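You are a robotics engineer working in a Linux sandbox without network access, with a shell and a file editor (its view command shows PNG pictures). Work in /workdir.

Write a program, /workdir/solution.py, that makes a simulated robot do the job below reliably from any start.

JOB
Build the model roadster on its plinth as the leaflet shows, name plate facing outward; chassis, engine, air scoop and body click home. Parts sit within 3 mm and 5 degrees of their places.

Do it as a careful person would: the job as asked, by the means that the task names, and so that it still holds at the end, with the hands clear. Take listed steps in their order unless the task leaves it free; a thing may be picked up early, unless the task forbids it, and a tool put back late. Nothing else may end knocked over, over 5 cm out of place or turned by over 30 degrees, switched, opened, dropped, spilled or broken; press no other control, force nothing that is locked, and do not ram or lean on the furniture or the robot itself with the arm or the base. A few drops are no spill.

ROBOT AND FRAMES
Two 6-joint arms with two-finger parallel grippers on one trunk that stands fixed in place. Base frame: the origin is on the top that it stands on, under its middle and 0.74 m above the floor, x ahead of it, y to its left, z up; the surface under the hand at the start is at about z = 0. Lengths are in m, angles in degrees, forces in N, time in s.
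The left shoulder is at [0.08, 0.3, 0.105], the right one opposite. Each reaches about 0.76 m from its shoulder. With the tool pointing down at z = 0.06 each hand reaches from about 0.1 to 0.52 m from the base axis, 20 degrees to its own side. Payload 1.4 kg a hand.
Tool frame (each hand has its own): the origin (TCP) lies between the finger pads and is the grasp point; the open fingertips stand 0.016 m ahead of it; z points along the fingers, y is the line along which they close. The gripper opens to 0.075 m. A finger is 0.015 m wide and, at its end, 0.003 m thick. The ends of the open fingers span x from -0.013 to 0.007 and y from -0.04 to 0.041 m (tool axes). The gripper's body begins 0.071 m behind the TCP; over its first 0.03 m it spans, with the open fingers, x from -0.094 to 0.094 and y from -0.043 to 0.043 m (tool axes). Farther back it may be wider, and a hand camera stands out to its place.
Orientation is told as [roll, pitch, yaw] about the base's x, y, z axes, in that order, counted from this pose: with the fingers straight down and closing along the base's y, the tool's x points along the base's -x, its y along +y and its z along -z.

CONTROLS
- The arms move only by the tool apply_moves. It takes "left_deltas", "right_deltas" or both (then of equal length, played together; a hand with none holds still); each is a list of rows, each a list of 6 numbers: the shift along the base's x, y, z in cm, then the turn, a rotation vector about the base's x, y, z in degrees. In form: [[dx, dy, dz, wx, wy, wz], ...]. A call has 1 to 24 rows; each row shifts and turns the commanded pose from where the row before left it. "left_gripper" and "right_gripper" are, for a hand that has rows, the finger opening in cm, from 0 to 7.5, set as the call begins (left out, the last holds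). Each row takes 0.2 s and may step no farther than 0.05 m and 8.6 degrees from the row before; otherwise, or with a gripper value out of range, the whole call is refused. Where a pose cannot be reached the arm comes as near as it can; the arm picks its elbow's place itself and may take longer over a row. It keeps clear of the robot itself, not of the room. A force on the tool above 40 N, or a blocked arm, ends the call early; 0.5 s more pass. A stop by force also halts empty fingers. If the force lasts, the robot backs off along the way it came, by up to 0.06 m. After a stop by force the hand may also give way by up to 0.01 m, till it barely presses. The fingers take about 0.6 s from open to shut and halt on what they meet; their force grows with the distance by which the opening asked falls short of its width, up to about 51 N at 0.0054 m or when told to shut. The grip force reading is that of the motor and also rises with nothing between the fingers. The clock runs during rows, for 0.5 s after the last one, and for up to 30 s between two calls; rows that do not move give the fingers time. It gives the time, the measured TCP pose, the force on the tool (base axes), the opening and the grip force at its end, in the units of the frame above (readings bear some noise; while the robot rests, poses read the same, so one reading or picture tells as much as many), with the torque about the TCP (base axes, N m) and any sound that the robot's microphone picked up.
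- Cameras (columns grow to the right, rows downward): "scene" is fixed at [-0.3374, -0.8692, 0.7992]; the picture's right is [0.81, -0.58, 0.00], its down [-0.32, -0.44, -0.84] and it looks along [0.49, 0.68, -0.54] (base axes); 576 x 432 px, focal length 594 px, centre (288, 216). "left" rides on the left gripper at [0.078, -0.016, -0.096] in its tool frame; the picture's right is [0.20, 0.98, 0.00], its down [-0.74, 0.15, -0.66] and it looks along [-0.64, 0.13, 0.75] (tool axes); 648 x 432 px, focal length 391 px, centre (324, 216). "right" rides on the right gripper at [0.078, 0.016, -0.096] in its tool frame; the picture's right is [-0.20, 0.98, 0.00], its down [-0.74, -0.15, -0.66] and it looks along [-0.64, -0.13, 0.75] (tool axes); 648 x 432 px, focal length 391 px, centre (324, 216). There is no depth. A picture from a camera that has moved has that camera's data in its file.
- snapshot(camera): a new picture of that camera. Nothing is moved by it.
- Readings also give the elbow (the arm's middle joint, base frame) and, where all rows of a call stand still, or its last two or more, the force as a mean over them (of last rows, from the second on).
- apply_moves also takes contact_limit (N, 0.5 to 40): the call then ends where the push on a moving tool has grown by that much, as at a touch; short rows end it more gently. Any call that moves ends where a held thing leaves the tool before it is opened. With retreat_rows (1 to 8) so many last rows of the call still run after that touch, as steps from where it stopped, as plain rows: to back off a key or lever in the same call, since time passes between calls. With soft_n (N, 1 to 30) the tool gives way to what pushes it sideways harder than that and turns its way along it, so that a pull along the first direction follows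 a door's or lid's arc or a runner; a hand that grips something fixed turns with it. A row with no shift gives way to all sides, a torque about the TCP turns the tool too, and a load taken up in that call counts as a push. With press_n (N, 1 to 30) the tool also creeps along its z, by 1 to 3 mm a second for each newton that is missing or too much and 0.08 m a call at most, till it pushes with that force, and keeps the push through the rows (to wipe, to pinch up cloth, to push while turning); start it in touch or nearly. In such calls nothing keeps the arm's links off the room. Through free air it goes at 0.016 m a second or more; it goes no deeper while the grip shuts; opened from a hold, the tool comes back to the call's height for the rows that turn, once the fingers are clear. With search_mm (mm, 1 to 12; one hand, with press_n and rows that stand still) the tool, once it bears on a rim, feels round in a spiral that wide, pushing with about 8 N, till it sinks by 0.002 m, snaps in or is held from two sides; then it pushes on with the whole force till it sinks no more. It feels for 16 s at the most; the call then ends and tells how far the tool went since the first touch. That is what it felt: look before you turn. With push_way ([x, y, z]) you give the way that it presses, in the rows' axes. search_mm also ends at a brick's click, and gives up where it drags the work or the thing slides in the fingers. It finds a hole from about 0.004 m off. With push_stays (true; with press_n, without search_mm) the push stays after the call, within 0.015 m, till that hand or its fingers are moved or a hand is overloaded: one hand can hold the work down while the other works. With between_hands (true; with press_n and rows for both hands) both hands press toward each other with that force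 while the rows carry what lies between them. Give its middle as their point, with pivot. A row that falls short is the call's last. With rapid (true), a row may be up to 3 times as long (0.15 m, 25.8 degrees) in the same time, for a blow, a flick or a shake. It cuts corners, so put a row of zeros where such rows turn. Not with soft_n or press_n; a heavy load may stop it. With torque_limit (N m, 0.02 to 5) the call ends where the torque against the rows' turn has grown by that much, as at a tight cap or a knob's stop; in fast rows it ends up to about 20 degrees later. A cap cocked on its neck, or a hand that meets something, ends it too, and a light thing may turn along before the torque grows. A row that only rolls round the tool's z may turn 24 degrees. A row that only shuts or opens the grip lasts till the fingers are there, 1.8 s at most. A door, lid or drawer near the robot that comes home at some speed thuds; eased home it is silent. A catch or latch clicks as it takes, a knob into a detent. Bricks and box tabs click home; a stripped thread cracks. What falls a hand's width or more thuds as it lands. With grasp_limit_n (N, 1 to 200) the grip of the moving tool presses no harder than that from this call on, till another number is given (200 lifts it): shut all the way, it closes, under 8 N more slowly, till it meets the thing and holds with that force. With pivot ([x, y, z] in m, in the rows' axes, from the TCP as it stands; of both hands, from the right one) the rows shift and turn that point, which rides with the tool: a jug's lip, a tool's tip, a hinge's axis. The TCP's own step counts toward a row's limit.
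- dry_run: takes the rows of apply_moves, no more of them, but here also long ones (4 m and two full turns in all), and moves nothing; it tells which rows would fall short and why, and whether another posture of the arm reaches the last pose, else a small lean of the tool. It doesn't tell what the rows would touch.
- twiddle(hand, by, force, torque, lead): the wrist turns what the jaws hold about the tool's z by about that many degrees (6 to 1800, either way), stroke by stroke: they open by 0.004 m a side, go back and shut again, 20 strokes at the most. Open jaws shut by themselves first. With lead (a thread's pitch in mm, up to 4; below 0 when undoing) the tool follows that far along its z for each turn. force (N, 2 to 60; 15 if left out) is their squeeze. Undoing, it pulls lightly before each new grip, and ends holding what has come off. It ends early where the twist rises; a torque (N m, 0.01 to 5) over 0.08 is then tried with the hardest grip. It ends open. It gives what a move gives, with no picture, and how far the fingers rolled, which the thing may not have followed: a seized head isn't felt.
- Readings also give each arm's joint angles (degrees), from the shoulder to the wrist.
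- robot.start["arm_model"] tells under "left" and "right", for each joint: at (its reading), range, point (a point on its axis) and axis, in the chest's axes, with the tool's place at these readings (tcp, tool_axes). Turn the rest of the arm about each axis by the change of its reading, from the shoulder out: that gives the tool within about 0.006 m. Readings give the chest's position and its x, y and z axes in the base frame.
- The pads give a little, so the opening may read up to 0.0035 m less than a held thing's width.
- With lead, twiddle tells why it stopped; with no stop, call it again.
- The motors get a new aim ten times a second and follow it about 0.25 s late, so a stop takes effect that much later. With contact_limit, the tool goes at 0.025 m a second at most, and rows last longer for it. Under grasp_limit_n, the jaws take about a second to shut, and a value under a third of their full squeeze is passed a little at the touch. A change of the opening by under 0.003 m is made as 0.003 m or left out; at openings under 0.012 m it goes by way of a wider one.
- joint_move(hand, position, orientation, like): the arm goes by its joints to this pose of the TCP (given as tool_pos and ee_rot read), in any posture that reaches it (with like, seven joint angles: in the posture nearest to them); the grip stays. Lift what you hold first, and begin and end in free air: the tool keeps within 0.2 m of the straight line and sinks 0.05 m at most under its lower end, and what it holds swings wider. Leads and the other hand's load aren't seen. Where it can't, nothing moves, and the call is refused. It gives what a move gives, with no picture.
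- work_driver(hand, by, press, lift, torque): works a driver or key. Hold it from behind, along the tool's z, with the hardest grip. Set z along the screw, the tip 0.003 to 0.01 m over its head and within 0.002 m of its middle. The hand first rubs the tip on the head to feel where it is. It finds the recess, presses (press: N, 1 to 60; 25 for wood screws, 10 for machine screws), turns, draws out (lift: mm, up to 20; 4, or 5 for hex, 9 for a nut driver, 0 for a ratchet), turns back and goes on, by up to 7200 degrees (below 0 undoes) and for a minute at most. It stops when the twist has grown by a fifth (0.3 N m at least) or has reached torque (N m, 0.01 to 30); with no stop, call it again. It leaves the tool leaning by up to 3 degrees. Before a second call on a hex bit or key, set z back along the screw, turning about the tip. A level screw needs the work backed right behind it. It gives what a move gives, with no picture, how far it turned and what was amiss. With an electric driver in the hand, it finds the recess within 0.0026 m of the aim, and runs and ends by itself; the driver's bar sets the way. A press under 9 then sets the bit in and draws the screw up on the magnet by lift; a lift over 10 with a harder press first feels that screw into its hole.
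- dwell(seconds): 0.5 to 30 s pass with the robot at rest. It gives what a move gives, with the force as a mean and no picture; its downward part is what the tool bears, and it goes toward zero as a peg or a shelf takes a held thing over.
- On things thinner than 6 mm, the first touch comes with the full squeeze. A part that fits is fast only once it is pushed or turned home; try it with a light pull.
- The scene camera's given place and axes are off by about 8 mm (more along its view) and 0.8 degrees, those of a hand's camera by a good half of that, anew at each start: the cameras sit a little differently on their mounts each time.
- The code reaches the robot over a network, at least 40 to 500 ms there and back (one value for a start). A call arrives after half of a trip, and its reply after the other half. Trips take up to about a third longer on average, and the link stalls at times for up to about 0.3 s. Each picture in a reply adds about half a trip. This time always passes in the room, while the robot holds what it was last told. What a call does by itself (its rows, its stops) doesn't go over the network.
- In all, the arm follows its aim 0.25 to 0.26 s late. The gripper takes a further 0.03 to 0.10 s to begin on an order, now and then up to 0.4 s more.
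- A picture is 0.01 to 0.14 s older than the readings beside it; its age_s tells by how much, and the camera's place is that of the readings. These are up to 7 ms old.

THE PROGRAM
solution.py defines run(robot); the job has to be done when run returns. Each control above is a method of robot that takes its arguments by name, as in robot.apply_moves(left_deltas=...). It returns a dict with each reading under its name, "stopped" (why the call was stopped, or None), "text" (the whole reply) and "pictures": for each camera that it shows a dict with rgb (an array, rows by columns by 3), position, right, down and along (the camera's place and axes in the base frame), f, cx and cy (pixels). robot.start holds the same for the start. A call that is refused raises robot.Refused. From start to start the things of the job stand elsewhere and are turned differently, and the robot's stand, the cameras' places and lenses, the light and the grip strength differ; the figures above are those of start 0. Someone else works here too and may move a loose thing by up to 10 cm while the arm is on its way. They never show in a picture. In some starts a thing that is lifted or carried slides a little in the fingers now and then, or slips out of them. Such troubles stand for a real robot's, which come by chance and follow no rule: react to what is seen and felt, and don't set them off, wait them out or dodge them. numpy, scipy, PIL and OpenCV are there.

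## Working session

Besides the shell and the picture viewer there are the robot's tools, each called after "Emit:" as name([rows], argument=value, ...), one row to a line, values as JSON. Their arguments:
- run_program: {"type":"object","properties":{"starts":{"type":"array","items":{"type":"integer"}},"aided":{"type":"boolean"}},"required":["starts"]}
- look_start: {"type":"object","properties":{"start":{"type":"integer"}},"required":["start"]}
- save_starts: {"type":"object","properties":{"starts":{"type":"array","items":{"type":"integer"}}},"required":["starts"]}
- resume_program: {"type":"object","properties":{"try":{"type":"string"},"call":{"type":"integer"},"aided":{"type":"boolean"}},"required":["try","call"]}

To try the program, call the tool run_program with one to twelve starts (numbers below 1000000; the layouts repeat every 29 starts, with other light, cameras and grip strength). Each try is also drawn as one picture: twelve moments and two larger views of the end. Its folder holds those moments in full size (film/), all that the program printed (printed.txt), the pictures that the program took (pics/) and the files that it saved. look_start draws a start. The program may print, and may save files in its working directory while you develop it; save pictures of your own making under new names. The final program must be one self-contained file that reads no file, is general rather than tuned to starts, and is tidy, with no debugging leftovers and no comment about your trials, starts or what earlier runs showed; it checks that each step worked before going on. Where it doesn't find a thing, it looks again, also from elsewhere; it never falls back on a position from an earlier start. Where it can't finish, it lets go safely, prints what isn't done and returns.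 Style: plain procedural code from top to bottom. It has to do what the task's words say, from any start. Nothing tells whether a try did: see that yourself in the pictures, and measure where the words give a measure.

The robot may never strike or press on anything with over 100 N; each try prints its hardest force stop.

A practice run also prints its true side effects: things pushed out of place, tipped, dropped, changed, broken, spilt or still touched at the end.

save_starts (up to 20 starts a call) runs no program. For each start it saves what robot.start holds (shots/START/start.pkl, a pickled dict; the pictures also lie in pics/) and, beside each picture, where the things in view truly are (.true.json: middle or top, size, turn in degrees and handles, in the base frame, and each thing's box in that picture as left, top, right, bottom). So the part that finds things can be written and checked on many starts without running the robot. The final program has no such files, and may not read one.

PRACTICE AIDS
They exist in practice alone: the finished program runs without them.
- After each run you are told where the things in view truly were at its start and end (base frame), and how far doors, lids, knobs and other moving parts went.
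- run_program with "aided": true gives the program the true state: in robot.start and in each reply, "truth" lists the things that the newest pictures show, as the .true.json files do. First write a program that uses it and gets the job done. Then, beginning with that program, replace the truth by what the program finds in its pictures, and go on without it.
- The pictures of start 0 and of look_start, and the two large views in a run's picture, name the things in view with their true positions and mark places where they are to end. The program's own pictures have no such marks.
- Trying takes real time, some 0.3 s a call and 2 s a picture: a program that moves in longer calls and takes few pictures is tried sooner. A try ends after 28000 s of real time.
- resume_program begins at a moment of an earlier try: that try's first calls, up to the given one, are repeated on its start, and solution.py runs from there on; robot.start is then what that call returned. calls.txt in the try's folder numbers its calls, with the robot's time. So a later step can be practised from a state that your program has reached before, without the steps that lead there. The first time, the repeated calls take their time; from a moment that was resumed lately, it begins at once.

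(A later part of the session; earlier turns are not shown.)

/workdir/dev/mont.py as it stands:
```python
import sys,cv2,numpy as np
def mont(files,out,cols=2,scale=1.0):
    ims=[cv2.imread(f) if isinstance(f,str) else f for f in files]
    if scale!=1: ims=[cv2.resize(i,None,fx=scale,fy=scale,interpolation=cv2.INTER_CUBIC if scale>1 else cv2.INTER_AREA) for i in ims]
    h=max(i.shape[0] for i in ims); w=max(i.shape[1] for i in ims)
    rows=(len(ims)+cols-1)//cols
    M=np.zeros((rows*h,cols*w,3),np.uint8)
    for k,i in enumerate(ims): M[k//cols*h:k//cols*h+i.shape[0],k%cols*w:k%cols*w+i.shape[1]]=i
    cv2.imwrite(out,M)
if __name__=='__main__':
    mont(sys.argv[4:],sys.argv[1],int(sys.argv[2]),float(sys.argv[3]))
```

```bash
cd /workdir; cat src/45_move.py src/70_plan.py
```

```text
# ---------------------------------------------------------------- moving

PLAY = np.radians([0.13, 0, 0, 0, 0.1, 0.1])
LAG = np.radians([0.15, 0.32, 0.2, 0.21, 0.18, 0.19]) + PLAY

# An arm's errors: the shift and turn of its foot, each joint's offset, each joint's sag per N m, the shift and turn of its tool.
USUAL_ERRORS = np.r_[0, 0, 0, np.radians([0, -0.9, 0]), np.zeros(6), np.radians([0, 0.03, 0.03, 0.27, 0.27, 0]),
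                     -0.9 * MM, 0, -1.5 * MM, 0, 0, 0]


def read_pose(reply, hand):
    R = Rotation.from_euler("xyz", reply[hand + "_ee_rot"], degrees=True).as_matrix()
    return pose(R @ DOWNWARD, reply[hand + "_tool_pos"])


def camera_pose(shot):
    return pose(Rotation.from_matrix(np.c_[shot["right"], shot["down"], shot["along"]]).as_matrix(), shot["position"])


def new_arm(robot, hand):
    tool = read_pose(robot.start, hand)
    angles = solve(SIDES[hand], tool)
    mount = inv(tool) @ camera_pose(robot.start["pictures"][hand])
    return {"robot": robot, "hand": hand, "side": SIDES[hand], "angles": angles, "aim": angles, "bias": np.zeros(6),
            "errors": USUAL_ERRORS, "read_mount": mount, "mount": mount, "opening": robot.start[hand + "_opening"],
            "load": None, "failures": [], "clicked": False}


def mirrored(arm, degrees):
    """Joint angles given for the left arm, for either arm."""
    return np.radians(degrees) * np.array([arm["side"], 1, 1, 1, arm["side"], arm["side"]])


def tool_now(arm):
    return tool_at(arm, arm["angles"])


def follow_motors(arm, tool):
    """Take in a reading of the tool's pose; a joint with play moves only once its motor has crossed that."""
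    motors = solve(arm["side"], tool)
    arm["angles"] = arm["angles"].clip(motors - PLAY, motors + PLAY)


def stops_along(arm, path):
    """Joint angles, a row apart, that take the commanded pose through these."""
    stops, pace = [arm["aim"]], 0.7 if arm["load"] else 1
    for goal in path:
        fine = links(arm["side"], np.linspace(stops[-1], goal, 9))[:, 6]
        count = 8 * max(max(d / 0.04, a / (7.5 * DEG)) for d, a in map(apart, fine, fine[1:])) / pace
        stops += list(np.linspace(stops[-1], goal, int(count) + 2)[1:])
    return np.array(stops)


def drive(arm, path, opening=None):
    """Command the arm through joint angles, listening for a snap or a pop. Tells whether it ran to their end."""
    hand, stops = arm["hand"], stops_along(arm, path)
    grip = {} if opening is None else {hand + "_gripper": float(np.clip(opening * 100, 0, 7.5))}
    for some in (stops[first:first + 25] for first in range(0, len(stops) - 1, 24)):
        poses = links(arm["side"], some)[:, 6]
        rows = {hand + "_deltas": [(between(A, B) / np.repeat([0.01, DEG], 3)).tolist() for A, B in zip(poses, poses[1:])]}
        try:
            if own_room(arm, some, 0.075).min() < 0.03 and "short" in arm["robot"].dry_run(**rows)["text"]:
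                arm["failures"].append((path[-1], 4))
                return False
            reply = arm["robot"].apply_moves(**rows, **grip)
        except arm["robot"].Refused:
            return False
        follow_motors(arm, read_pose(reply, hand))
        arm["aim"], arm["opening"] = some[-1], reply[hand + "_opening"]
        snapped, popped = reply["text"].rfind("snap"), reply["text"].rfind("pop")
        arm["clicked"] = arm["clicked"] if snapped == popped else snapped > popped
        if "leant" in reply["text"]:
            arm["failures"].append((arm["angles"], 4))
        if reply["stopped"] or "short" in reply["text"]:
            arm["aim"], arm["bias"] = arm["angles"], np.zeros(6)
            return False
    return True


def set_fingers(arm, opening):
    return drive(arm, [arm["aim"]] * 5, opening)


def lag_between(begin, end):
    """By how much the joints trail their command after a move."""
    return LAG * np.tanh((end - begin) / (0.12 * DEG))


def learn_bias(arm, begin):
    """Learn from a move through free air by how much the joints stand off their command, their lag aside."""
    miss = arm["aim"] - arm["angles"] - lag_between(begin, arm["angles"]) - arm["bias"]
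    arm["bias"] = arm["bias"] + 0.25 * miss.clip(-0.6 * DEG, 0.6 * DEG)


def glide(arm, goal, step=0.004):
    """Move the tool straight to a pose, allowing for the lag of the joints."""
    begin = tool_now(arm)
    move = between(begin, goal)
    count = int(max(np.linalg.norm(move[:3]), 0.15 * np.linalg.norm(move[3:])) / step) + 1
    path = angles_for(arm, np.array([nudged(begin, move * k / count) for k in range(1, count + 1)]))
    return leeway(path).min() > 0 and drive(arm, list(path + lag_between(arm["angles"], path[-1]) + arm["bias"]))


def settle(arm, goal, within=MM, tries=3):
    """Bring the tool to a pose in free air, as nearly as friction lets it. Tells whether it came near."""
    for k in range(tries + 1):
        miss, begin = between(tool_now(arm), goal), arm["angles"]
        if k == tries or np.linalg.norm(miss[:3] * (1, 1, 0.6)) < within and np.linalg.norm(miss[3:]) < DEG:
            return np.linalg.norm(miss[:3]) < 0.005
        if not glide(arm, goal):
            return False
        learn_bias(arm, begin)


def push(arm, stances, force, point):
    """Wind the joints up from each of these tool poses in turn, so that the tool presses down at a point with this force.

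    The arm is stiffest along a slant, so a shift away from the last pose would ease or add to the force; that is made up for.
    """
    angles = angles_for(arm, np.array(stances))
    if not np.isfinite(angles).all():
        return False
    J = jacobian(arm, angles[-1], point)[:3]
    eased = 0.7 * (angles - angles[-1]) @ J.T @ np.linalg.inv(J / STIFFNESS @ J.T)[2]
    aims = (angles + arm["bias"] - np.outer(force + eased, J[2] / STIFFNESS)).clip(LOWEST + DEG, HIGHEST - DEG)
    return drive(arm, [(arm["aim"] + aims[0]) / 2, *aims, aims[-1]])


def holding(arm):
    """Whether the fingers stand as far apart as the part that they took."""
    return abs(arm["opening"] - arm["width"] + 0.0015) < 0.0035 and arm["opening"] > 0.001


# ---------------------------------------------------------------- room and routes

PARK = (45, -15, 20, -25, 0, 0)
STAND_OFF = 0.04
REGRASP = 5.0


def gaps(things, points, most):
    """How far points are at least from the table and these things, up to a most."""
    flat = points.reshape(-1, 3)
    gap = np.minimum(flat[:, 2], most)
    for model, T in nearby(things, flat.mean(0), np.linalg.norm(np.ptp(flat, axis=0)) + most):
        local = (flat - T[:3, 3]) @ T[:3, :3]
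        near = np.flatnonzero((np.abs(local - model["middle"]) - model["half"]).max(1) < gap)
        for some in np.array_split(near, 1 + len(near) // 5000) if len(near) else ():
            gap[some] = np.minimum(gap[some], depth_in(model, np.float32(local[some]))[:, ~model["hole"]].min(1))
    return gap.reshape(points.shape[:-1])


def other_arm(world, arm):
    return next(other for other in world["arms"] if other is not arm)


def room(world, arm, angles, opening, things, now=False):
    """For each row of joint angles the least gap between the arm and all else.

    That is as things are now, or else with an empty hand and the other arm parked.
    """
    points = finger_points(opening)
    if now and arm["load"]:
        points = np.vstack([points, carry(arm["held"], arm["load"]["model"]["feet"])])
    middles, radii = whole_arm(arm, angles, opening)
    other = other_arm(world, arm)
    theirs, their_radii = whole_arm(other, other["angles"] if now else mirrored(other, PARK), other["opening"])
    spare = [gaps(things, carry_each(tool_at(arm, angles), points), 0.02),
             gaps(things, middles[:, :21], 0.08) - radii[:21] - np.repeat([0.002, 0.008], [10, 11]),
             (cdist(middles.reshape(-1, 3), theirs) - their_radii).min(1).reshape(len(angles), -1) - radii - 0.025]
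    return np.min([gap.min(1) for gap in spare] + [own_room(arm, angles, opening)], 0)


def route(world, arm, goal, opening, strays):
    """Joint angles that lead freely from where the arm is to a goal, or None. Strays are stops picked by chance near each end."""
    things, begin = bodies(world["things"], [arm["load"]]), arm["angles"]
    ends = room(world, arm, np.array([begin, goal]), opening, things, True)

    def raised(angles, by):
        return (angles + np.radians([0, -by, 0.2 * by, 0.4 * by, 0, 0])).clip(LOWEST + 2 * DEG, HIGHEST - 2 * DEG)

    def lifted(angles, by):
        return angles_for(arm, shifted(tool_at(arm, angles), by * UP))

    def tucked(angles, lean):
        return np.r_[angles[0], np.radians([lean, 5 - lean, -25, 0]), angles[5]]

    def free(a, b):
        count = int(np.abs((b - a) * (0.5, 0.5, 0.4, 0.25, 0.2, 0.1)).sum() / 0.008) + 2
        stops = np.linspace(a, b, count)
        places = tool_at(arm, stops)[:, :3, 3]
        needed = np.min([gap - 0.002 + 0.15 * np.linalg.norm(places - tool_at(arm, end)[:3, 3], axis=1)
                         for gap, end in zip(ends, (begin, goal))], 0).clip(None, 0.016)
        return all((room(world, arm, stops[k::4], opening, things, True) > needed[k::4]).all() for k in range(min(4, count)))

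    stops = [begin, goal] + [f(end, by) for end in (begin, goal) for f, amounts in
                             ((lifted, (0.04, 0.09)), (raised, (10, 25)), (tucked, (-15, -40))) for by in amounts]
    stops += [CHANCE.normal(end, spread * DEG) for end in (begin, goal) for spread in np.linspace(4, 30, strays)]
    stops = np.array([stop for k, stop in enumerate(stops) if k < 2 or leeway(stop) > 1])
    stops = stops[room(world, arm, stops, opening, things, True) > min(*ends, 0.016) - 0.002]
    lengths = cdist(*[stops * (1, 1, 1, 0.6, 0.5, 0.3)] * 2) + 0.15
    tested = set()
    while True:
        before = dijkstra(lengths, indices=0, return_predecessors=True)[1]
        if before[1] < 0:
            return None
        chain = [1]
        while chain[0]:
            chain.insert(0, before[chain[0]])
        for leg in zip(chain, chain[1:]):
            if leg not in tested and not free(*stops[list(leg)]):
                lengths[leg] = np.inf
                break
            tested.add(leg)
        else:
            return stops[chain]


def travel(world, arm, goal, opening=None, strays=40):
    """Go to joint angles by a free route. Tells whether the arm got there.

    The fingers take a new opening as the arm sets off or, if they lack the room to open there, at the goal.
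    """
    if leeway(goal) < 0:
        return False
    span = arm["opening"] if opening is None else opening
    if span > arm["opening"] + 0.003 and room(world, arm, arm["angles"][None], span, bodies(world["things"]), True)[0] < 0.012:
        return travel(world, arm, goal, None, strays) and set_fingers(arm, opening)
    way = route(world, arm, goal, span, 0)
    way = route(world, arm, goal, span, strays) if way is None and strays else way
    if way is not None and drive(arm, [stop + arm["bias"] for stop in way[1:] for _ in range(2)], opening):
        learn_bias(arm, way[-2])
        return True
    if not arm["load"] or holding(arm):
        arm["failures"].append((goal, 4))
    return False


def park(world, arm):
    goal = mirrored(arm, PARK)
    return np.abs(arm["angles"] - goal).max() < 3 * DEG or travel(world, arm, goal)


def backed(tool, by):
    return tool @ pose(p=(0, 0, -by))


def posture_costs(arm, angles):
    """What speaks against these joint angles: limits nearby, little reach left, and postures that have failed."""
    spare, angles = leeway(angles), np.nan_to_num(angles)
    reach_left = 0.516 * (1 - np.cos((angles[..., 2] + np.arctan2(0.245, 0.06)) / 2))
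    costs = np.where(spare > 3, ((14 - spare).clip(0) / 6) ** 2 + ((0.035 - reach_left).clip(0) / 0.015) ** 4, np.inf)
    for failed, cost in arm["failures"]:
        costs = costs + cost * (np.abs(angles - failed).max(-1) < 12 * DEG)
    return costs


# ---------------------------------------------------------------- choosing grasps

def grasps_of(kind):
    """All tool poses, in the part's frame, that grip it cleanly, with their widths, bites and costs."""
    model, grasps = KIT[kind], []
    rolls = model["alike"][: 1 if model["round"] is None else 24]
    if "grasps" not in model:
        for point, axis, width, bite, cost in GRIPS[kind]:
            for flip in (1, -1)[: 2 if model["round"] != 2 else 1]:
                y = flip * np.eye(3)[axis]
                for z in spin(axis, np.arange(48) * 7.5 * DEG)[:, :, (axis + 1) % 3]:
                    tool = pose(np.c_[np.cross(y, z), y, z], np.multiply(point, MM)) @ pose(p=(0, 0, (bite - 16) * MM))
                    fingers = np.vstack([carry(backed(tool, by), finger_points((width + 2) * MM)) for by in (0, 0.008, 0.016)])
                    if depth_in(model, fingers)[:, ~model["hole"]].min() > 0.3 * MM:
                        grasps += [(S @ tool, width * MM, bite * MM, cost) for S in rolls]
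        model["grasps"] = tuple(map(np.array, zip(*grasps)))
    return model["grasps"]


def reach_costs(arm, tools):
    """What speaks against tool poses, as far as that is told without regard to other things."""
    costs = np.full(tools.shape[:-2], np.inf, np.float32)
    hull = np.array([(-0.094, 0, -0.052), (-0.096, 0, -0.085), (0.1, 0, -0.1), (0.006, 0, 0.016), (-0.004, 0, 0.016)])
    lowest = (tools[..., 2, :3] @ hull.T).min(-1) + tools[..., 2, 3]
    index = np.nonzero((tools[..., 2, 2] < -0.42) & (lowest > 0.5 * MM))
    tools = tools[index]
    tilt, glance = np.arccos(-tools[:, 2, 2].clip(-1, 1)), np.arccos((tools[:, 2, :3] @ (0.6, 0, -0.8)).clip(-1, 1))
    costs[index] = (tilt / (32 * DEG)) ** 2 + (glance / (70 * DEG)) ** 4 + posture_costs(arm, angles_for(arm, tools))
    return costs


def stance(world, arm, thing, T, grasp, width, built):
    """Cost of taking or leaving a part at pose T by this grasp, and how wide the fingers open for it."""
    tool = T @ grasp
    things = bodies(world["things"], [thing])
    coming = angles_for(arm, np.array([backed(tool, by) for by in np.linspace(0, STAND_OFF, 5)]))
    rise = 0.046 if built and thing["kind"] in ("seat", "body") else 0.03
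    rising = angles_for(arm, shifted(tool, np.linspace(0, rise, 4)[:, None] * UP))
    cost = posture_costs(arm, np.vstack([coming, rising])).max() / 2
    if not np.isfinite(cost):
        return np.inf, width
    cost += (max(0.025 - own_room(arm, coming, 0.075).min(), 0) / 0.012) ** 2
    lifting = room(world, arm, rising, width, things).min()
    options = []
    for slack, worry in ((0.003, 0), (0.005, 0)) if built else ((0.01, 0), (0.007, 0.3), (0.0045, 1.2), (0.003, 3)):
        opening = min(max(width + 2 * slack, 0.014), 0.075)
        gap = min(lifting, room(world, arm, coming, opening, things).min())
        options.append((worry + (max(0.004 - gap, 0) / 0.002) ** 2 if gap > 0.6 * MM else np.inf, -opening))
    return cost + min(options)[0], -min(options)[1]


def lay_bys(world, thing):
    """Poses in which the part could be put down for another grasp."""
    model, others = thing["model"], [other for other in world["things"] if other is not thing]
    heights, clutter = relief(others), relief(others, True)
    clutter[:, :240], clutter[:, 960:] = [np.where(part > 0, part, 1) for part in (clutter[:, :240], clutter[:, 960:])]
    rough = cv2.morphologyEx(clutter, cv2.MORPH_GRADIENT, np.ones((17, 17), np.uint8)) + (clutter > 0.008)
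    sheet = thing["kind"] in ("windscreen", "name plate")
    rests = model["rests"][int(sheet):]
    rests = np.array([R for k, R in enumerate(rests) if k == 0 or R[2] @ thing["pose"][2, :3] > 0.9 or np.abs(R[2]).max() > 0.99])
    count = 8000
    turns = spin(2, CHANCE.uniform(0, 2 * np.pi, count)) @ rests[CHANCE.integers(-len(rests), len(rests), count).clip(0)]
    places = CHANCE.uniform((0.15, -0.38, 0), (0.46, 0.38, 0), (count, 3))
    poses = pose(turns, places - turns @ model["middle"])
    level = np.concatenate([height_at(rough, carry_each(some, model["feet"])).max(1) < MM for some in np.split(poses, 8)])
    poses = lowered(model, poses[level][:700], heights)[0]
    return np.concatenate([poses, np.reshape(poses_of(thing["kind"], RACKS, others) if sheet else [], (-1, 4, 4))])


def tipping_poses(world, thing):
    """Poses at lay-bys from which the part, once let go, falls onto another side than now."""
    model, spots = thing["model"], lay_bys(world, thing)
    turns = Rotation.random(len(spots), CHANCE).as_matrix()
    poses = pose(turns, carry_each(spots, model["middle"]) - turns @ model["middle"])
    return lowered(model, poses[turns[:, 2] @ thing["pose"][2, :3] < 0.6], relief(world["things"]))[0]


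def cheapest_way(costs, goals):
    """From costs for each pose, arm and grasp, the cheapest way's cost and its stances, each (pose, arm, grasp).

    The first pose is where the part lies, then come its goals, then lay-bys.
    """
    onward, target = costs[1:goals].min(0), costs[1:goals].argmin(0) + 1
    legs = [(target, None)]
    for _ in range(3 if len(costs) > goals else 0):
        through = (costs[goals:] + onward).reshape(len(costs) - goals, -1)
        ways = costs[goals:] + (through.min(1) + REGRASP)[:, None, None]
        better = ways.min(0) < onward
        onward, target = np.where(better, ways.min(0), onward), np.where(better, ways.argmin(0) + goals, target)
        legs.append((target, through.argmin(1)))
    total = costs[0] + onward
    stances, state, (a, g) = [], 0, np.unravel_index(total.argmin(), total.shape)
    for target, taken in legs[::-1]:
        stances += [(state, a, g), (target[a, g], a, g)]
        state = target[a, g]
        if state < goals:
            return total.min(), stances
        a, g = np.unravel_index(taken[state - goals], total.shape)


def plan(world, thing, goals, final):
    """The next carry of a part: straight to one of its goals, or to a lay-by on the way. None if there is no way.

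    Of goals that are not final the most upright is best. Room is checked only along the cheapest way,
    and with each round what is unchecked counts as dearer.
    """
    arms, (grasps, widths, bites, dislikes) = world["arms"], grasps_of(thing["kind"])

    def costs_at(poses):
        return np.array([[reach_costs(arm, T @ grasps) for arm in arms] for T in poses]) + np.float32(dislikes / 2)

    states = np.concatenate([[thing["pose"]], goals])
    costs, count, at_goal = costs_at(states), len(states), goals[:, None] @ grasps if final else None
    costs[1:] += 0 if final else 10 * (1 - goals[:, 2, 2, None, None])
    openings, spots = np.zeros_like(costs), lay_bys(world, thing) if final else []
    for round_ in range(400):
        cost, stances = cheapest_way(costs + np.float32(0.02 * round_) * (openings == 0), count)
        if len(spots) and cost > costs[0].min() + costs[1:].min() + REGRASP + 1.5:
            more = costs_at(spots)
            states, costs = np.concatenate([states, spots]), np.concatenate([costs, more])
            openings, spots = np.concatenate([openings, np.zeros_like(more)]), []
        elif not np.isfinite(cost):
            break
        elif all(openings[key] for key in stances):
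            (_, a, g), (state, _, _) = stances[:2]
            return {"arm": arms[a], "grasp": grasps[g], "width": widths[g], "bite": bites[g], "final": final and state < count,
                    "origin": states[0], "target": states[state], "wide": openings[stances[0]], "loose": openings[stances[1]]}
        else:
            for state, a, g in (key for key in stances if not openings[key]):
                near, built = np.flatnonzero(np.isfinite(costs[state, a])), final and 0 < state < count
                for h in near[np.argsort(np.abs(grasps[near] - grasps[g]).sum((1, 2)))[:6]]:
                    if not openings[state, a, h]:
                        twins = built and np.abs(at_goal - at_goal[state - 1, h]).max((2, 3)) < 1e-6
                        same, k = np.nonzero(twins) if built else (state - 1, h)
                        extra, opening = stance(world, arms[a], thing, states[state], grasps[h], widths[h], built)
                        costs[same + 1, a, k] += extra
                        openings[same + 1, a, k] = opening
    return None
```

```bash
cd /workdir; ls runs/037_start142/pics | grep png | tail -8; ls runs/037_start131/pics | grep png | tr '\n' ' '; echo; cat dev/ends.py; cat dev/lib.py; cat dev/tail.py
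```

```text
656_left.png
665_right.png
668_right.png
671_left.png
673_left.png
675_left.png
677_left.png
679_left.png
000_left.png 000_right.png 000_scene.png 005_left.png 008_left.png 010_left.png 013_left.png 015_left.png 019_left.png 022_left.png 025_left.png 029_right.png 031_right.png 034_right.png 036_right.png 038_right.png 042_right.png 046_right.png 048_right.png 053_left.png 055_left.png 058_left.png 061_left.png 070_left.png 075_left.png 077_left.png 090_left.png 092_left.png 095_left.png 098_left.png 101_left.png 110_left.png 115_left.png 117_left.png 130_left.png 134_left.png 138_left.png 140_left.png 144_left.png 152_left.png 157_left.png 159_left.png 176_left.png 179_left.png 181_left.png 183_left.png 194_left.png 198_left.png 202_left.png 221_left.png 223_left.png 227_left.png 229_left.png 232_left.png 235_left.png 243_left.png 247_left.png 257_left.png 262_right.png 264_right.png 268_left.png 280_left.png 283_left.png 285_left.png 298_left.png 300_left.png 303_left.png 305_left.png 308_left.png 310_left.png 312_left.png 314_left.png 316_left.png 319_left.png 322_left.png 324_left.png 328_right.png 330_right.png 332_right.png 334_right.png 336_right.png 339_right.png 342_right.png 344_right.png 348_left.png 350_left.png 353_left.png 355_left.png 363_left.png 366_left.png 368_left.png 385_left.png 389_right.png 393_left.png 397_right.png 406_right.png 409_right.png 413_right.png 417_right.png 419_right.png 430_right.png 433_right.png 436_right.png 438_right.png 440_right.png 447_right.png 449_right.png 459_right.png 464_left.png 467_left.png 470_left.png 484_left.png 491_left.png 494_left.png 496_left.png 498_left.png 510_left.png 512_left.png 514_left.png 516_left.png 518_left.png 520_left.png 523_right.png 527_left.png 532_right.png 540_right.png 546_right.png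 550_right.png 554_right.png 556_right.png 573_right.png 576_right.png 578_right.png 580_right.png 590_right.png 594_right.png 596_right.png 606_right.png 608_right.png 610_right.png 614_left.png 619_right.png 629_right.png 632_right.png 635_left.png 638_right.png 640_left.png 648_right.png 650_left.png 661_right.png 663_right.png 667_left.png 671_right.png 674_right.png 686_right.png 688_right.png 692_left.png 696_right.png 706_right.png 708_right.png 713_left.png 717_right.png 727_right.png 732_right.png 734_left.png 736_right.png 738_left.png 748_right.png 750_left.png 758_right.png 762_left.png 764_left.png 766_left.png 768_left.png 770_left.png 772_left.png 774_left.png 777_left.png 780_right.png 
import numpy as np,sys
# start: plinth x y yaw | front x y | rear x y | chassis x y yaw
D={120:(338,55,-169,274,34,396,60,335,47),131:(320,64,166,253,68,374,43,314,58),132:(317,-54,2,382,-45,258,-49,321,-46),135:(179,-64,-26,242,-87,132,-31,186,-59),
136:(299,73,-87.5,310,8,302,132,307,69),137:(330,-2,9,394,19,273,-6,333,6),139:(350,48,11,413,68,292,44,352,56),142:(298,61,-167.4,235,39,355,68,296,53),143:(298,109,96,284,173,298,51,290,112),
144:(330,12,-99,328,-55,346,69,336,7),146:(220,105,-87.7,230,40,226,164,228,102),147:(253,77,24,309,110,197,60,253,85),
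167:(366,79,-98,363,12,382,134,373,74),170:(349,-31,13,411,-7,290,-36,351,-23),150:(274,76,-89,284,10,280,135,282,72),145:(171,23,-115,149,-40,201,73,176,16),163:(364,84,-164,302,58,422,92,362,76),119:(379,-68,-94,382,-135,390,-10,386,-73),
122:(371,62,16,433,88,312,54,373,70),123:(306,68,147,247,98,350,30,299,64),124:(389,78,-177,323,67,447,71,385,71),125:(366,7,166,300,17,420,-16,360,1),127:(270,105,-173,205,90,328,105,267,97),129:(351,39,-172,287,23,409,41,348,31)}
for s,(px,py,a,*r) in D.items():
    a=np.radians(a);R=np.array([[np.cos(a),-np.sin(a)],[np.sin(a),np.cos(a)]]);L=(np.reshape(r,(-1,2))-(px,py))@R-(0,7.5)-[(66,0),(-58,0),(4,0)]
    print(s,'front',L[0].round(1),'rear',L[1].round(1),'chassis',L[2].round(1))
import sys,pickle,glob,os
sys.path.insert(0,'/workdir/dev')
for f in sorted(glob.glob('/workdir/src/*.py')): exec(compile(open(f).read(),f,'exec'))
from mont import mont
rx=lambda a:spin(0,a);ry=lambda a:spin(1,a);rz=lambda a:spin(2,a)
np.set_printoptions(precision=3,suppress=True,linewidth=200)
def rundir(run): return sorted(glob.glob(f'/workdir/runs/{run}*'))[0]
def load(run,k): return pickle.load(open(rundir(run)+f'/snap{k:03d}.pkl','rb'))
def nsnap(run): return len(glob.glob(rundir(run)+'/snap*.pkl'))
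def mkpic(d,cam=None):
    cam=cam or d['cam'];p=d['pictures'][cam]
    R=Rotation.from_matrix(np.c_[p['right'],p['down'],p['along']]).as_matrix()
    rgb=p['rgb'];tone=cv2.GaussianBlur((np.sqrt(rgb/255.)*255*256).astype(np.uint16),(0,0),0.6)
    free=np.zeros(rgb.shape[:2],bool);free[3:-3,3:-3]=True
    if cam!='scene':
        m=np.zeros(rgb.shape[:2],np.uint8)
        polys=[[(195,140),(245,160),(275,432),(0,432),(0,380)],[(410,105),(460,110),(648,290),(648,432),(460,432)],[(0,360),(648,360),(648,432),(0,432)]]
        for q in polys: cv2.fillPoly(m,[np.array(q)],1)
        if cam=='left': m=m[:,::-1]
        free&=m==0
    return dict(pose=pose(R,p['position']),f=p['f'],centre=np.array([p['cx']-.5,p['cy']-.5]),rgb=rgb,tone=tone,free=free,grain=1.0,cam=cam,d=d)
def truth(d,name):
    return [t for t in d['truth'] if t['name']==name]
def overlay(pic,things,scale=2,crop=True,pad=15,rot=True,others=(),text=None):
    im=(255*(pic['rgb'][:,:,::-1]/255.)**.7).astype(np.uint8)
    P=[project(pic,carry(T,m['edge'][outline(pic,m,T,list(things)+list(others),3000)]))[0] for m,T in things]
    A=np.vstack(P) if P else np.zeros((0,2))
    x0=y0=0
    if crop and len(A):
        x0,y0=np.maximum(A.min(0)-pad,0).astype(int);x1,y1=(A.max(0)+pad).astype(int);im=im[y0:y1,x0:x1]
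    if scale>20: scale=scale/max(im.shape[:2])
    im=cv2.resize(im,None,fx=scale,fy=scale,interpolation=cv2.INTER_CUBIC)
    cols=[(0,255,0),(255,0,255),(0,255,255),(255,255,0),(0,0,255),(255,128,0)]
    for k,p in enumerate(P):
        for u,v in ((p-[x0,y0]+.5)*scale-.5): cv2.circle(im,(int(round(u*16)),int(round(v*16))),10 if scale>2.5 else 4,cols[k%6],-1,cv2.LINE_8 if scale<=2.5 else cv2.LINE_AA,4)
    if rot and pic['cam']!='scene': im=cv2.rotate(im,cv2.ROTATE_180)
    if text is not None: cv2.putText(im,str(text),(3,15),0,.5,(0,0,0),3);cv2.putText(im,str(text),(3,15),0,.5,(0,255,255))
    return im
def rectify(pic,T,xr,yr,res=6,grid=10):
    # plane z=0 of T, ranges in mm
    xs=np.arange(xr[0],xr[1],1/res);ys=np.arange(yr[1],yr[0],-1/res)
    X,Y=np.meshgrid(xs,ys);P=carry(T,np.stack([X,Y,0*X],-1)*MM)
    im=sample(np.ascontiguousarray(pic['rgb'][:,:,::-1]),project(pic,P)[0]);im=(255*(im/255.)**.7).astype(np.uint8)
    for x in range(int(np.ceil(xr[0]/grid))*grid,int(xr[1]),grid):
        u=int((x-xr[0])*res);im[::4,u]=(0,255,255);cv2.putText(im,str(x),(u+1,10),0,.35,(0,255,0))
    for y in range(int(np.ceil(yr[0]/grid))*grid+grid*(yr[0]%grid==0),int(yr[1]),grid):
        v=int((yr[1]-y)*res);im[v,::4]=(0,255,255);cv2.putText(im,str(y),(1,v-1),0,.35,(0,255,0))
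    return im

NAMES={'model plinth':'plinth','thin-tyred axle':'front axle','fat-tyred axle':'rear axle','model radiator':'radiator','bucket seat':'seat','spare wheel':'spare wheel','model windscreen':'windscreen','name plate':'name plate','model chassis':'chassis','model engine':'engine','air scoop':'air scoop','roadster body':'body','chassis parts board':'chassis board','coach parts board':'coach board','roadster leaflet':'leaflet'}
def survey_data(d):
    D=pickle.load(open(d+'/data.pkl','rb'));tr={}
    for r in D:
        r['shot']['rgb']=cv2.imdecode(r['shot']['rgb'],1)
        for t in r['truth'] or []:
            if t['name'] in NAMES: tr[(t['name'],tuple(np.round(t['centre'],2)))]=dict(t,kind=NAMES[t['name']])
    arms={r['hand']:dict(hand=r['hand'],side=SIDES[r['hand']],errors=np.zeros(24),read_mount=r['read_mount'],mount=r['read_mount'],white=None) for r in D}
    return D,arms,list(tr.values())
def truth_pose(t,M):
    R=rz(t['yaw']*DEG);return pose(R,np.array(t['centre'])-R@M['middle'])
SC=np.r_[[MM]*3,[DEG]*3]
def calibrated(d):
    D,arms,tr=survey_data(d);cal,marks=pickle.load(open(d+'/truecal.pkl','rb'))
    for h,(e,m) in cal.items(): arms[h].update(errors=e,mount=m)
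    pics=[dict(new_picture(arms[r['hand']],r['shot'],r['opening']),cam=r['hand'],r=r) for r in D]
    MID={'plinth':[0,-.0075,0],'chassis board':[0,0,0],'coach board':[0,0,0]};A=[];B=[]
    for t in tr:
        if t['kind'] in MID: A.append(t['centre'][:2]);B.append(carry(marks[t['kind']],MID[t['kind']])[:2])
    A=np.array(A);B=np.array(B);a=A-A.mean(0);b=B-B.mean(0);yaw=np.arctan2((a[:,0]*b[:,1]-a[:,1]*b[:,0]).sum(),(a*b).sum())
    G=pose(rz(yaw));G[:2,3]=B.mean(0)-G[:2,:2]@A.mean(0)
    return arms,tr,pics,marks,G
RUNS=sorted(glob.glob('/workdir/runs/009*')+glob.glob('/workdir/runs/010*'))
def leaflet_pose(t):
    R=rz((t['yaw']+90)*DEG);return pose(R,np.array([*t['centre'][:2],0])-R@[.0965,0,0])
def sample(image, pixels):
    """Image values at pixels given as rows by columns by 2."""
    pixels = np.asarray(pixels, np.float32)
    return cv2.remap(image, pixels[..., 0], pixels[..., 1], cv2.INTER_LINEAR, borderMode=cv2.BORDER_REPLICATE)


def note(*a): pass
def restore(run,n):
    d=pickle.load(open(rundir(run)+f'/o/{n:03d}.pkl','rb'));things=[dict(t,model=KIT[t['kind']]) for t in d['things']]
    arms={h:dict(hand=h,side=s,errors=USUAL_ERRORS,opening=.075,load=None,failures=[],bias=np.zeros(6)) for h,s in SIDES.items()}
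    for h,e in d.get('errors',{}).items(): arms[h]['errors']=e
    for a in arms.values(): a['angles']=a['aim']=mirrored(a,PARK)
    pics=[]
    for p in d['pics']:
        a=arms[p['hand']];a.update(grey=p['grey'],mount=p['mount']);rgb=cv2.imdecode(p['rgb'],1)
        q=dict(p,arm=a,rgb=rgb,grain=1.0,tone=cv2.GaussianBlur(TONES[rgb],(0,0),0.6),cam=p['hand']);q['free']=beside_gripper(q);pics.append(q)
    return d,dict(arms=list(arms.values()),things=things,plinth=things[2],in_vain=[]),pics
import json
def run_pics(run,n):
    """all hand pictures of a run, with the calibration of dump n"""
    d,w,_=restore(run,n);rd=rundir(run);out=[]
    for k in sorted(glob.glob(rd+'/o/*.pkl')):
        e=pickle.load(open(k,'rb'))
        for p in e['pics']:
            a=w['arms'][p['hand']=='right'];a.update(grey=p['grey'],mount=p['mount'])
        if all('grey' in a for a in w['arms']): break
    for a in w['arms']:
        j=json.load(open(rd+f"/pics/000_{a['hand']}.json"));s=a['side']
        st=pickle.load(open(f"/workdir/shots/{rd.split('start')[-1]}/start.pkl",'rb'))
        a['read_mount']=inv(read_pose(st,a['hand']))@camera_pose(st['pictures'][a['hand']])
        a.setdefault('mount',a['read_mount']);a.setdefault('grey',w['arms'][0].get('grey'))
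    def get(f):
        a=w['arms'][f.endswith('right.png')];j=json.load(open(f[:-3]+'json'));rgb=cv2.imread(f)[:,:,::-1].copy()
        ang=solve(a['side'],camera_pose(j)@inv(a['read_mount']))
        p=dict(arm=a,angles=ang,opening=.075,rgb=rgb,f=j['f'],centre=np.array([j['cx'],j['cy']])-.5,pose=tool_at(a,ang)@a['mount'],tone=cv2.GaussianBlur(TONES[rgb],(0,0),.6),cam=a['hand']);p['free']=beside_gripper(p);return p
    return w,[f for f in sorted(glob.glob(rd+'/pics/*.png')) if 'scene' not in f][2:],get


# ======== dev
import pickle,time,os
np.set_printoptions(precision=1,suppress=True,linewidth=200)
SC=np.r_[[MM]*3,[DEG]*3]
_L=open('log.txt','w');_n=[0];_W={}
def log(*a):
    r=_W.get('robot');print(f"[{_W.get('calls',0)} {time.process_time():.0f}s]",*a,file=_L,flush=True)
def draw(pic,things,others=(),size=420,pad=25):
    im=(255*(pic['rgb'][:,:,::-1]/255.)**.7).astype(np.uint8)
    P=[project(pic,carry(T,m['edge'][outline(pic,m,T,list(things)+list(others),1200)]))[0] for m,T in things]
    A=np.vstack([project(pic,carry(T,m['corners']))[0] for m,T in things]).clip(0,(647,431))
    x0,y0=np.maximum(A.min(0)-pad,0).astype(int);x1,y1=(A.max(0)+pad).astype(int);im=im[y0:y1,x0:x1]
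    sc=size/max(im.shape[:2]);im=cv2.resize(im,None,fx=sc,fy=sc,interpolation=cv2.INTER_CUBIC)
    for k,p in enumerate(P):
        for u,v in ((p-[x0,y0]+.5)*sc-.5): cv2.circle(im,(int(u*16),int(v*16)),6,[(0,255,0),(255,0,255),(0,255,255),(255,255,0)][k%4],-1,cv2.LINE_8,4)
    return cv2.rotate(im,cv2.ROTATE_180)
def save(tag,im):
    _n[0]+=1;os.makedirs('o',exist_ok=True);cv2.putText(im,f'{_n[0]} {tag}',(3,14),0,.45,(0,0,0),3);cv2.putText(im,f'{_n[0]} {tag}',(3,14),0,.45,(0,255,255));cv2.imwrite(f'o/{_n[0]:03d}.jpg',im,[1,92]);return f'#{_n[0]}'
def slim(p): return dict({k:p[k] for k in('pose','f','centre','opening','angles')},rgb=cv2.imencode('.png',p['rgb'])[1],hand=p['arm']['hand'],grey=p['arm']['grey'],mount=p['arm']['mount'])
def dump(**k):
    k['errors']={a['hand']:a['errors'] for a in _W['world']['arms']};k['things']=[{a:b for a,b in t.items() if a!='model'} for t in _W['world']['things']];pickle.dump(k,open(f'o/{_n[0]:03d}.pkl','wb'))
def odd(text): return [l for l in text.split('\n') if l and not l.startswith(('left_','right_','clock','chest')) and 'allow a turn' not in l and 'stops so far' not in l and 'every row is in reach' not in l]
def where(m,T): return (carry(T,m['middle'])/MM).round(),'yaw',round(heading(T)/DEG),'up',T[2,:3].round(2).tolist()
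def note(tag,*a):
    if tag=='inspect':
        th,views,found,raw=a;T=found[0][2];ims=[draw(v,[(th['model'],T)],size=260,pad=12) for v in views]
        s=save(th['kind'],np.hstack([np.pad(i,((0,262-i.shape[0]),(0,2),(0,0))) for i in ims]));dump(tag=tag,kind=th['kind'],pics=[slim(v) for v in raw],T=T,T0=th['pose'])
        log('inspect',th['kind'],s,*where(th['model'],T),[(round(float(w),2),int(gap_between(th['model'],B,T)[1]/DEG)) for w,_,B in found[:4]],round(found[0][1],1))
    elif tag=='refit':
        things,pic,T,found,others=a;D=T@inv(things[0]['pose']);s=save('refit '+things[0]['kind'],draw(pic,[(t['model'],D@t['pose']) for t in things],others,600 if things[0]['kind']=='plinth' else 420));dump(tag=tag,pics=[slim(pic)],T=T,kinds=[t['kind'] for t in things])
        log('  refit',things[0]['kind'],s,round(found,2),between(things[0]['pose'],T)/SC)
    elif tag=='load':
        th,pics,T,found,d,others,tool,held,bite=a;ims=[draw(p,[(th['model'],T)],others,pad=45) for p in pics];s=save('load',np.hstack([np.pad(i,((0,422-i.shape[0]),(0,2),(0,0))) for i in ims]));dump(tag=tag,pics=[slim(p) for p in pics],T=T,kind=th['kind'],tool=tool,held=held,bite=bite);log('  load'+'2'*(len(pics)>1),s,round(found,2),d/SC)
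    elif tag=='gripped': log('  gripped',round(a[0]['opening']/MM,1),'of',round(a[1]['width']/MM,1),between(np.eye(4),a[2])/SC)
    elif tag=='hover': log('  hover',a[0]/SC)
    elif tag=='down': log('  down',a[2],int(a[3]),a[1]/SC,round(a[0]['opening']/MM,1))
    elif tag=='survey': _W['world']=a[0];log('survey',[(t['kind'][:5],*(middle_of(t)[:2]/MM).round().astype(int).tolist()) for t in a[0]['things'] if not t['built']])
    elif tag=='plan':
        th,leg=a;tl=lambda T:int(np.arccos(np.clip(-(T@leg['grasp'])[2,2],-1,1))/DEG)
        log('PLAN',th['kind'],*(['none'] if leg is None else [leg['arm']['hand'],'final' if leg['final'] else ('lay-by',where(th['model'],leg['target'])),'width',round(leg['width']/MM),'tilt',tl(th['pose']),tl(leg['target'])]))
    elif tag=='check':
        world,th,pics,goal,fs=a;s=save('check',draw(pics[-1],[(th['model'],th['pose'])],bodies(car_of(world))));dump(tag=tag,pics=[slim(p) for p in pics],T=th['pose'],kind=th['kind'],goal=goal)
        log('  check',s,[round(float(f),2) for f in fs],between(goal,like(th['model'],th['pose'],goal))/SC)
    else: log(tag,*a)
class Proxy:
    def __init__(s,r): s.r=r;s.start=r.start;s.Refused=r.Refused
    def __getattr__(s,n):
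        def f(*a,**k):
            r=getattr(s.r,n)(*a,**k);_W['calls']=_W.get('calls',0)+1
            _W['pics']=_W.get('pics',0)+(n=='snapshot')
            if _W['pics']>400: raise StopIteration
            if n!='snapshot' and (odd(r['text']) or r['stopped']): log('   !!',odd(r['text']),r['stopped'])
            if r.get('truth'): _W['truth']=r['truth']
            return r
        return f
_run=run
def run(robot):
    try: _run(Proxy(robot))
    except StopIteration: log('CAPPED')
    except Exception:
        import traceback;log(traceback.format_exc());raise
    log('END',_W['pics']);cv2.imwrite('end.jpg',robot.snapshot(camera='scene')['pictures']['scene']['rgb'][:,:,::-1])
```

```bash
cd /workdir; python - <<'E'
import cv2,numpy as np
fs=['671_left','673_left','675_left','677_left','679_left','668_right']
ims=[cv2.rotate(cv2.imread(f'runs/037_start142/pics/{f}.png'),cv2.ROTATE_180) for f in fs]
ims=[(255*(i/255.)**.7).astype(np.uint8) for i in ims]
cv2.imwrite('/tmp/a.png',np.vstack([np.hstack(ims[:3]),np.hstack(ims[3:])]))
fs=['077_left','090_left','101_left','115_left','130_left','144_left','152_left','157_left','159_left','176_left','179_left','194_left']
ims=[cv2.rotate(cv2.imread(f'runs/037_start131/pics/{f}.png'),cv2.ROTATE_180) for f in fs]
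ims=[(255*(i/255.)**.7).astype(np.uint8) for i in ims]
for i,f in zip(ims,fs): cv2.putText(i,f,(5,20),0,.7,(0,255,255),2)
cv2.imwrite('/tmp/b.png',np.vstack([np.hstack(ims[k:k+3]) for k in (0,3,6,9)]))
E
```

```text
(no output)
```

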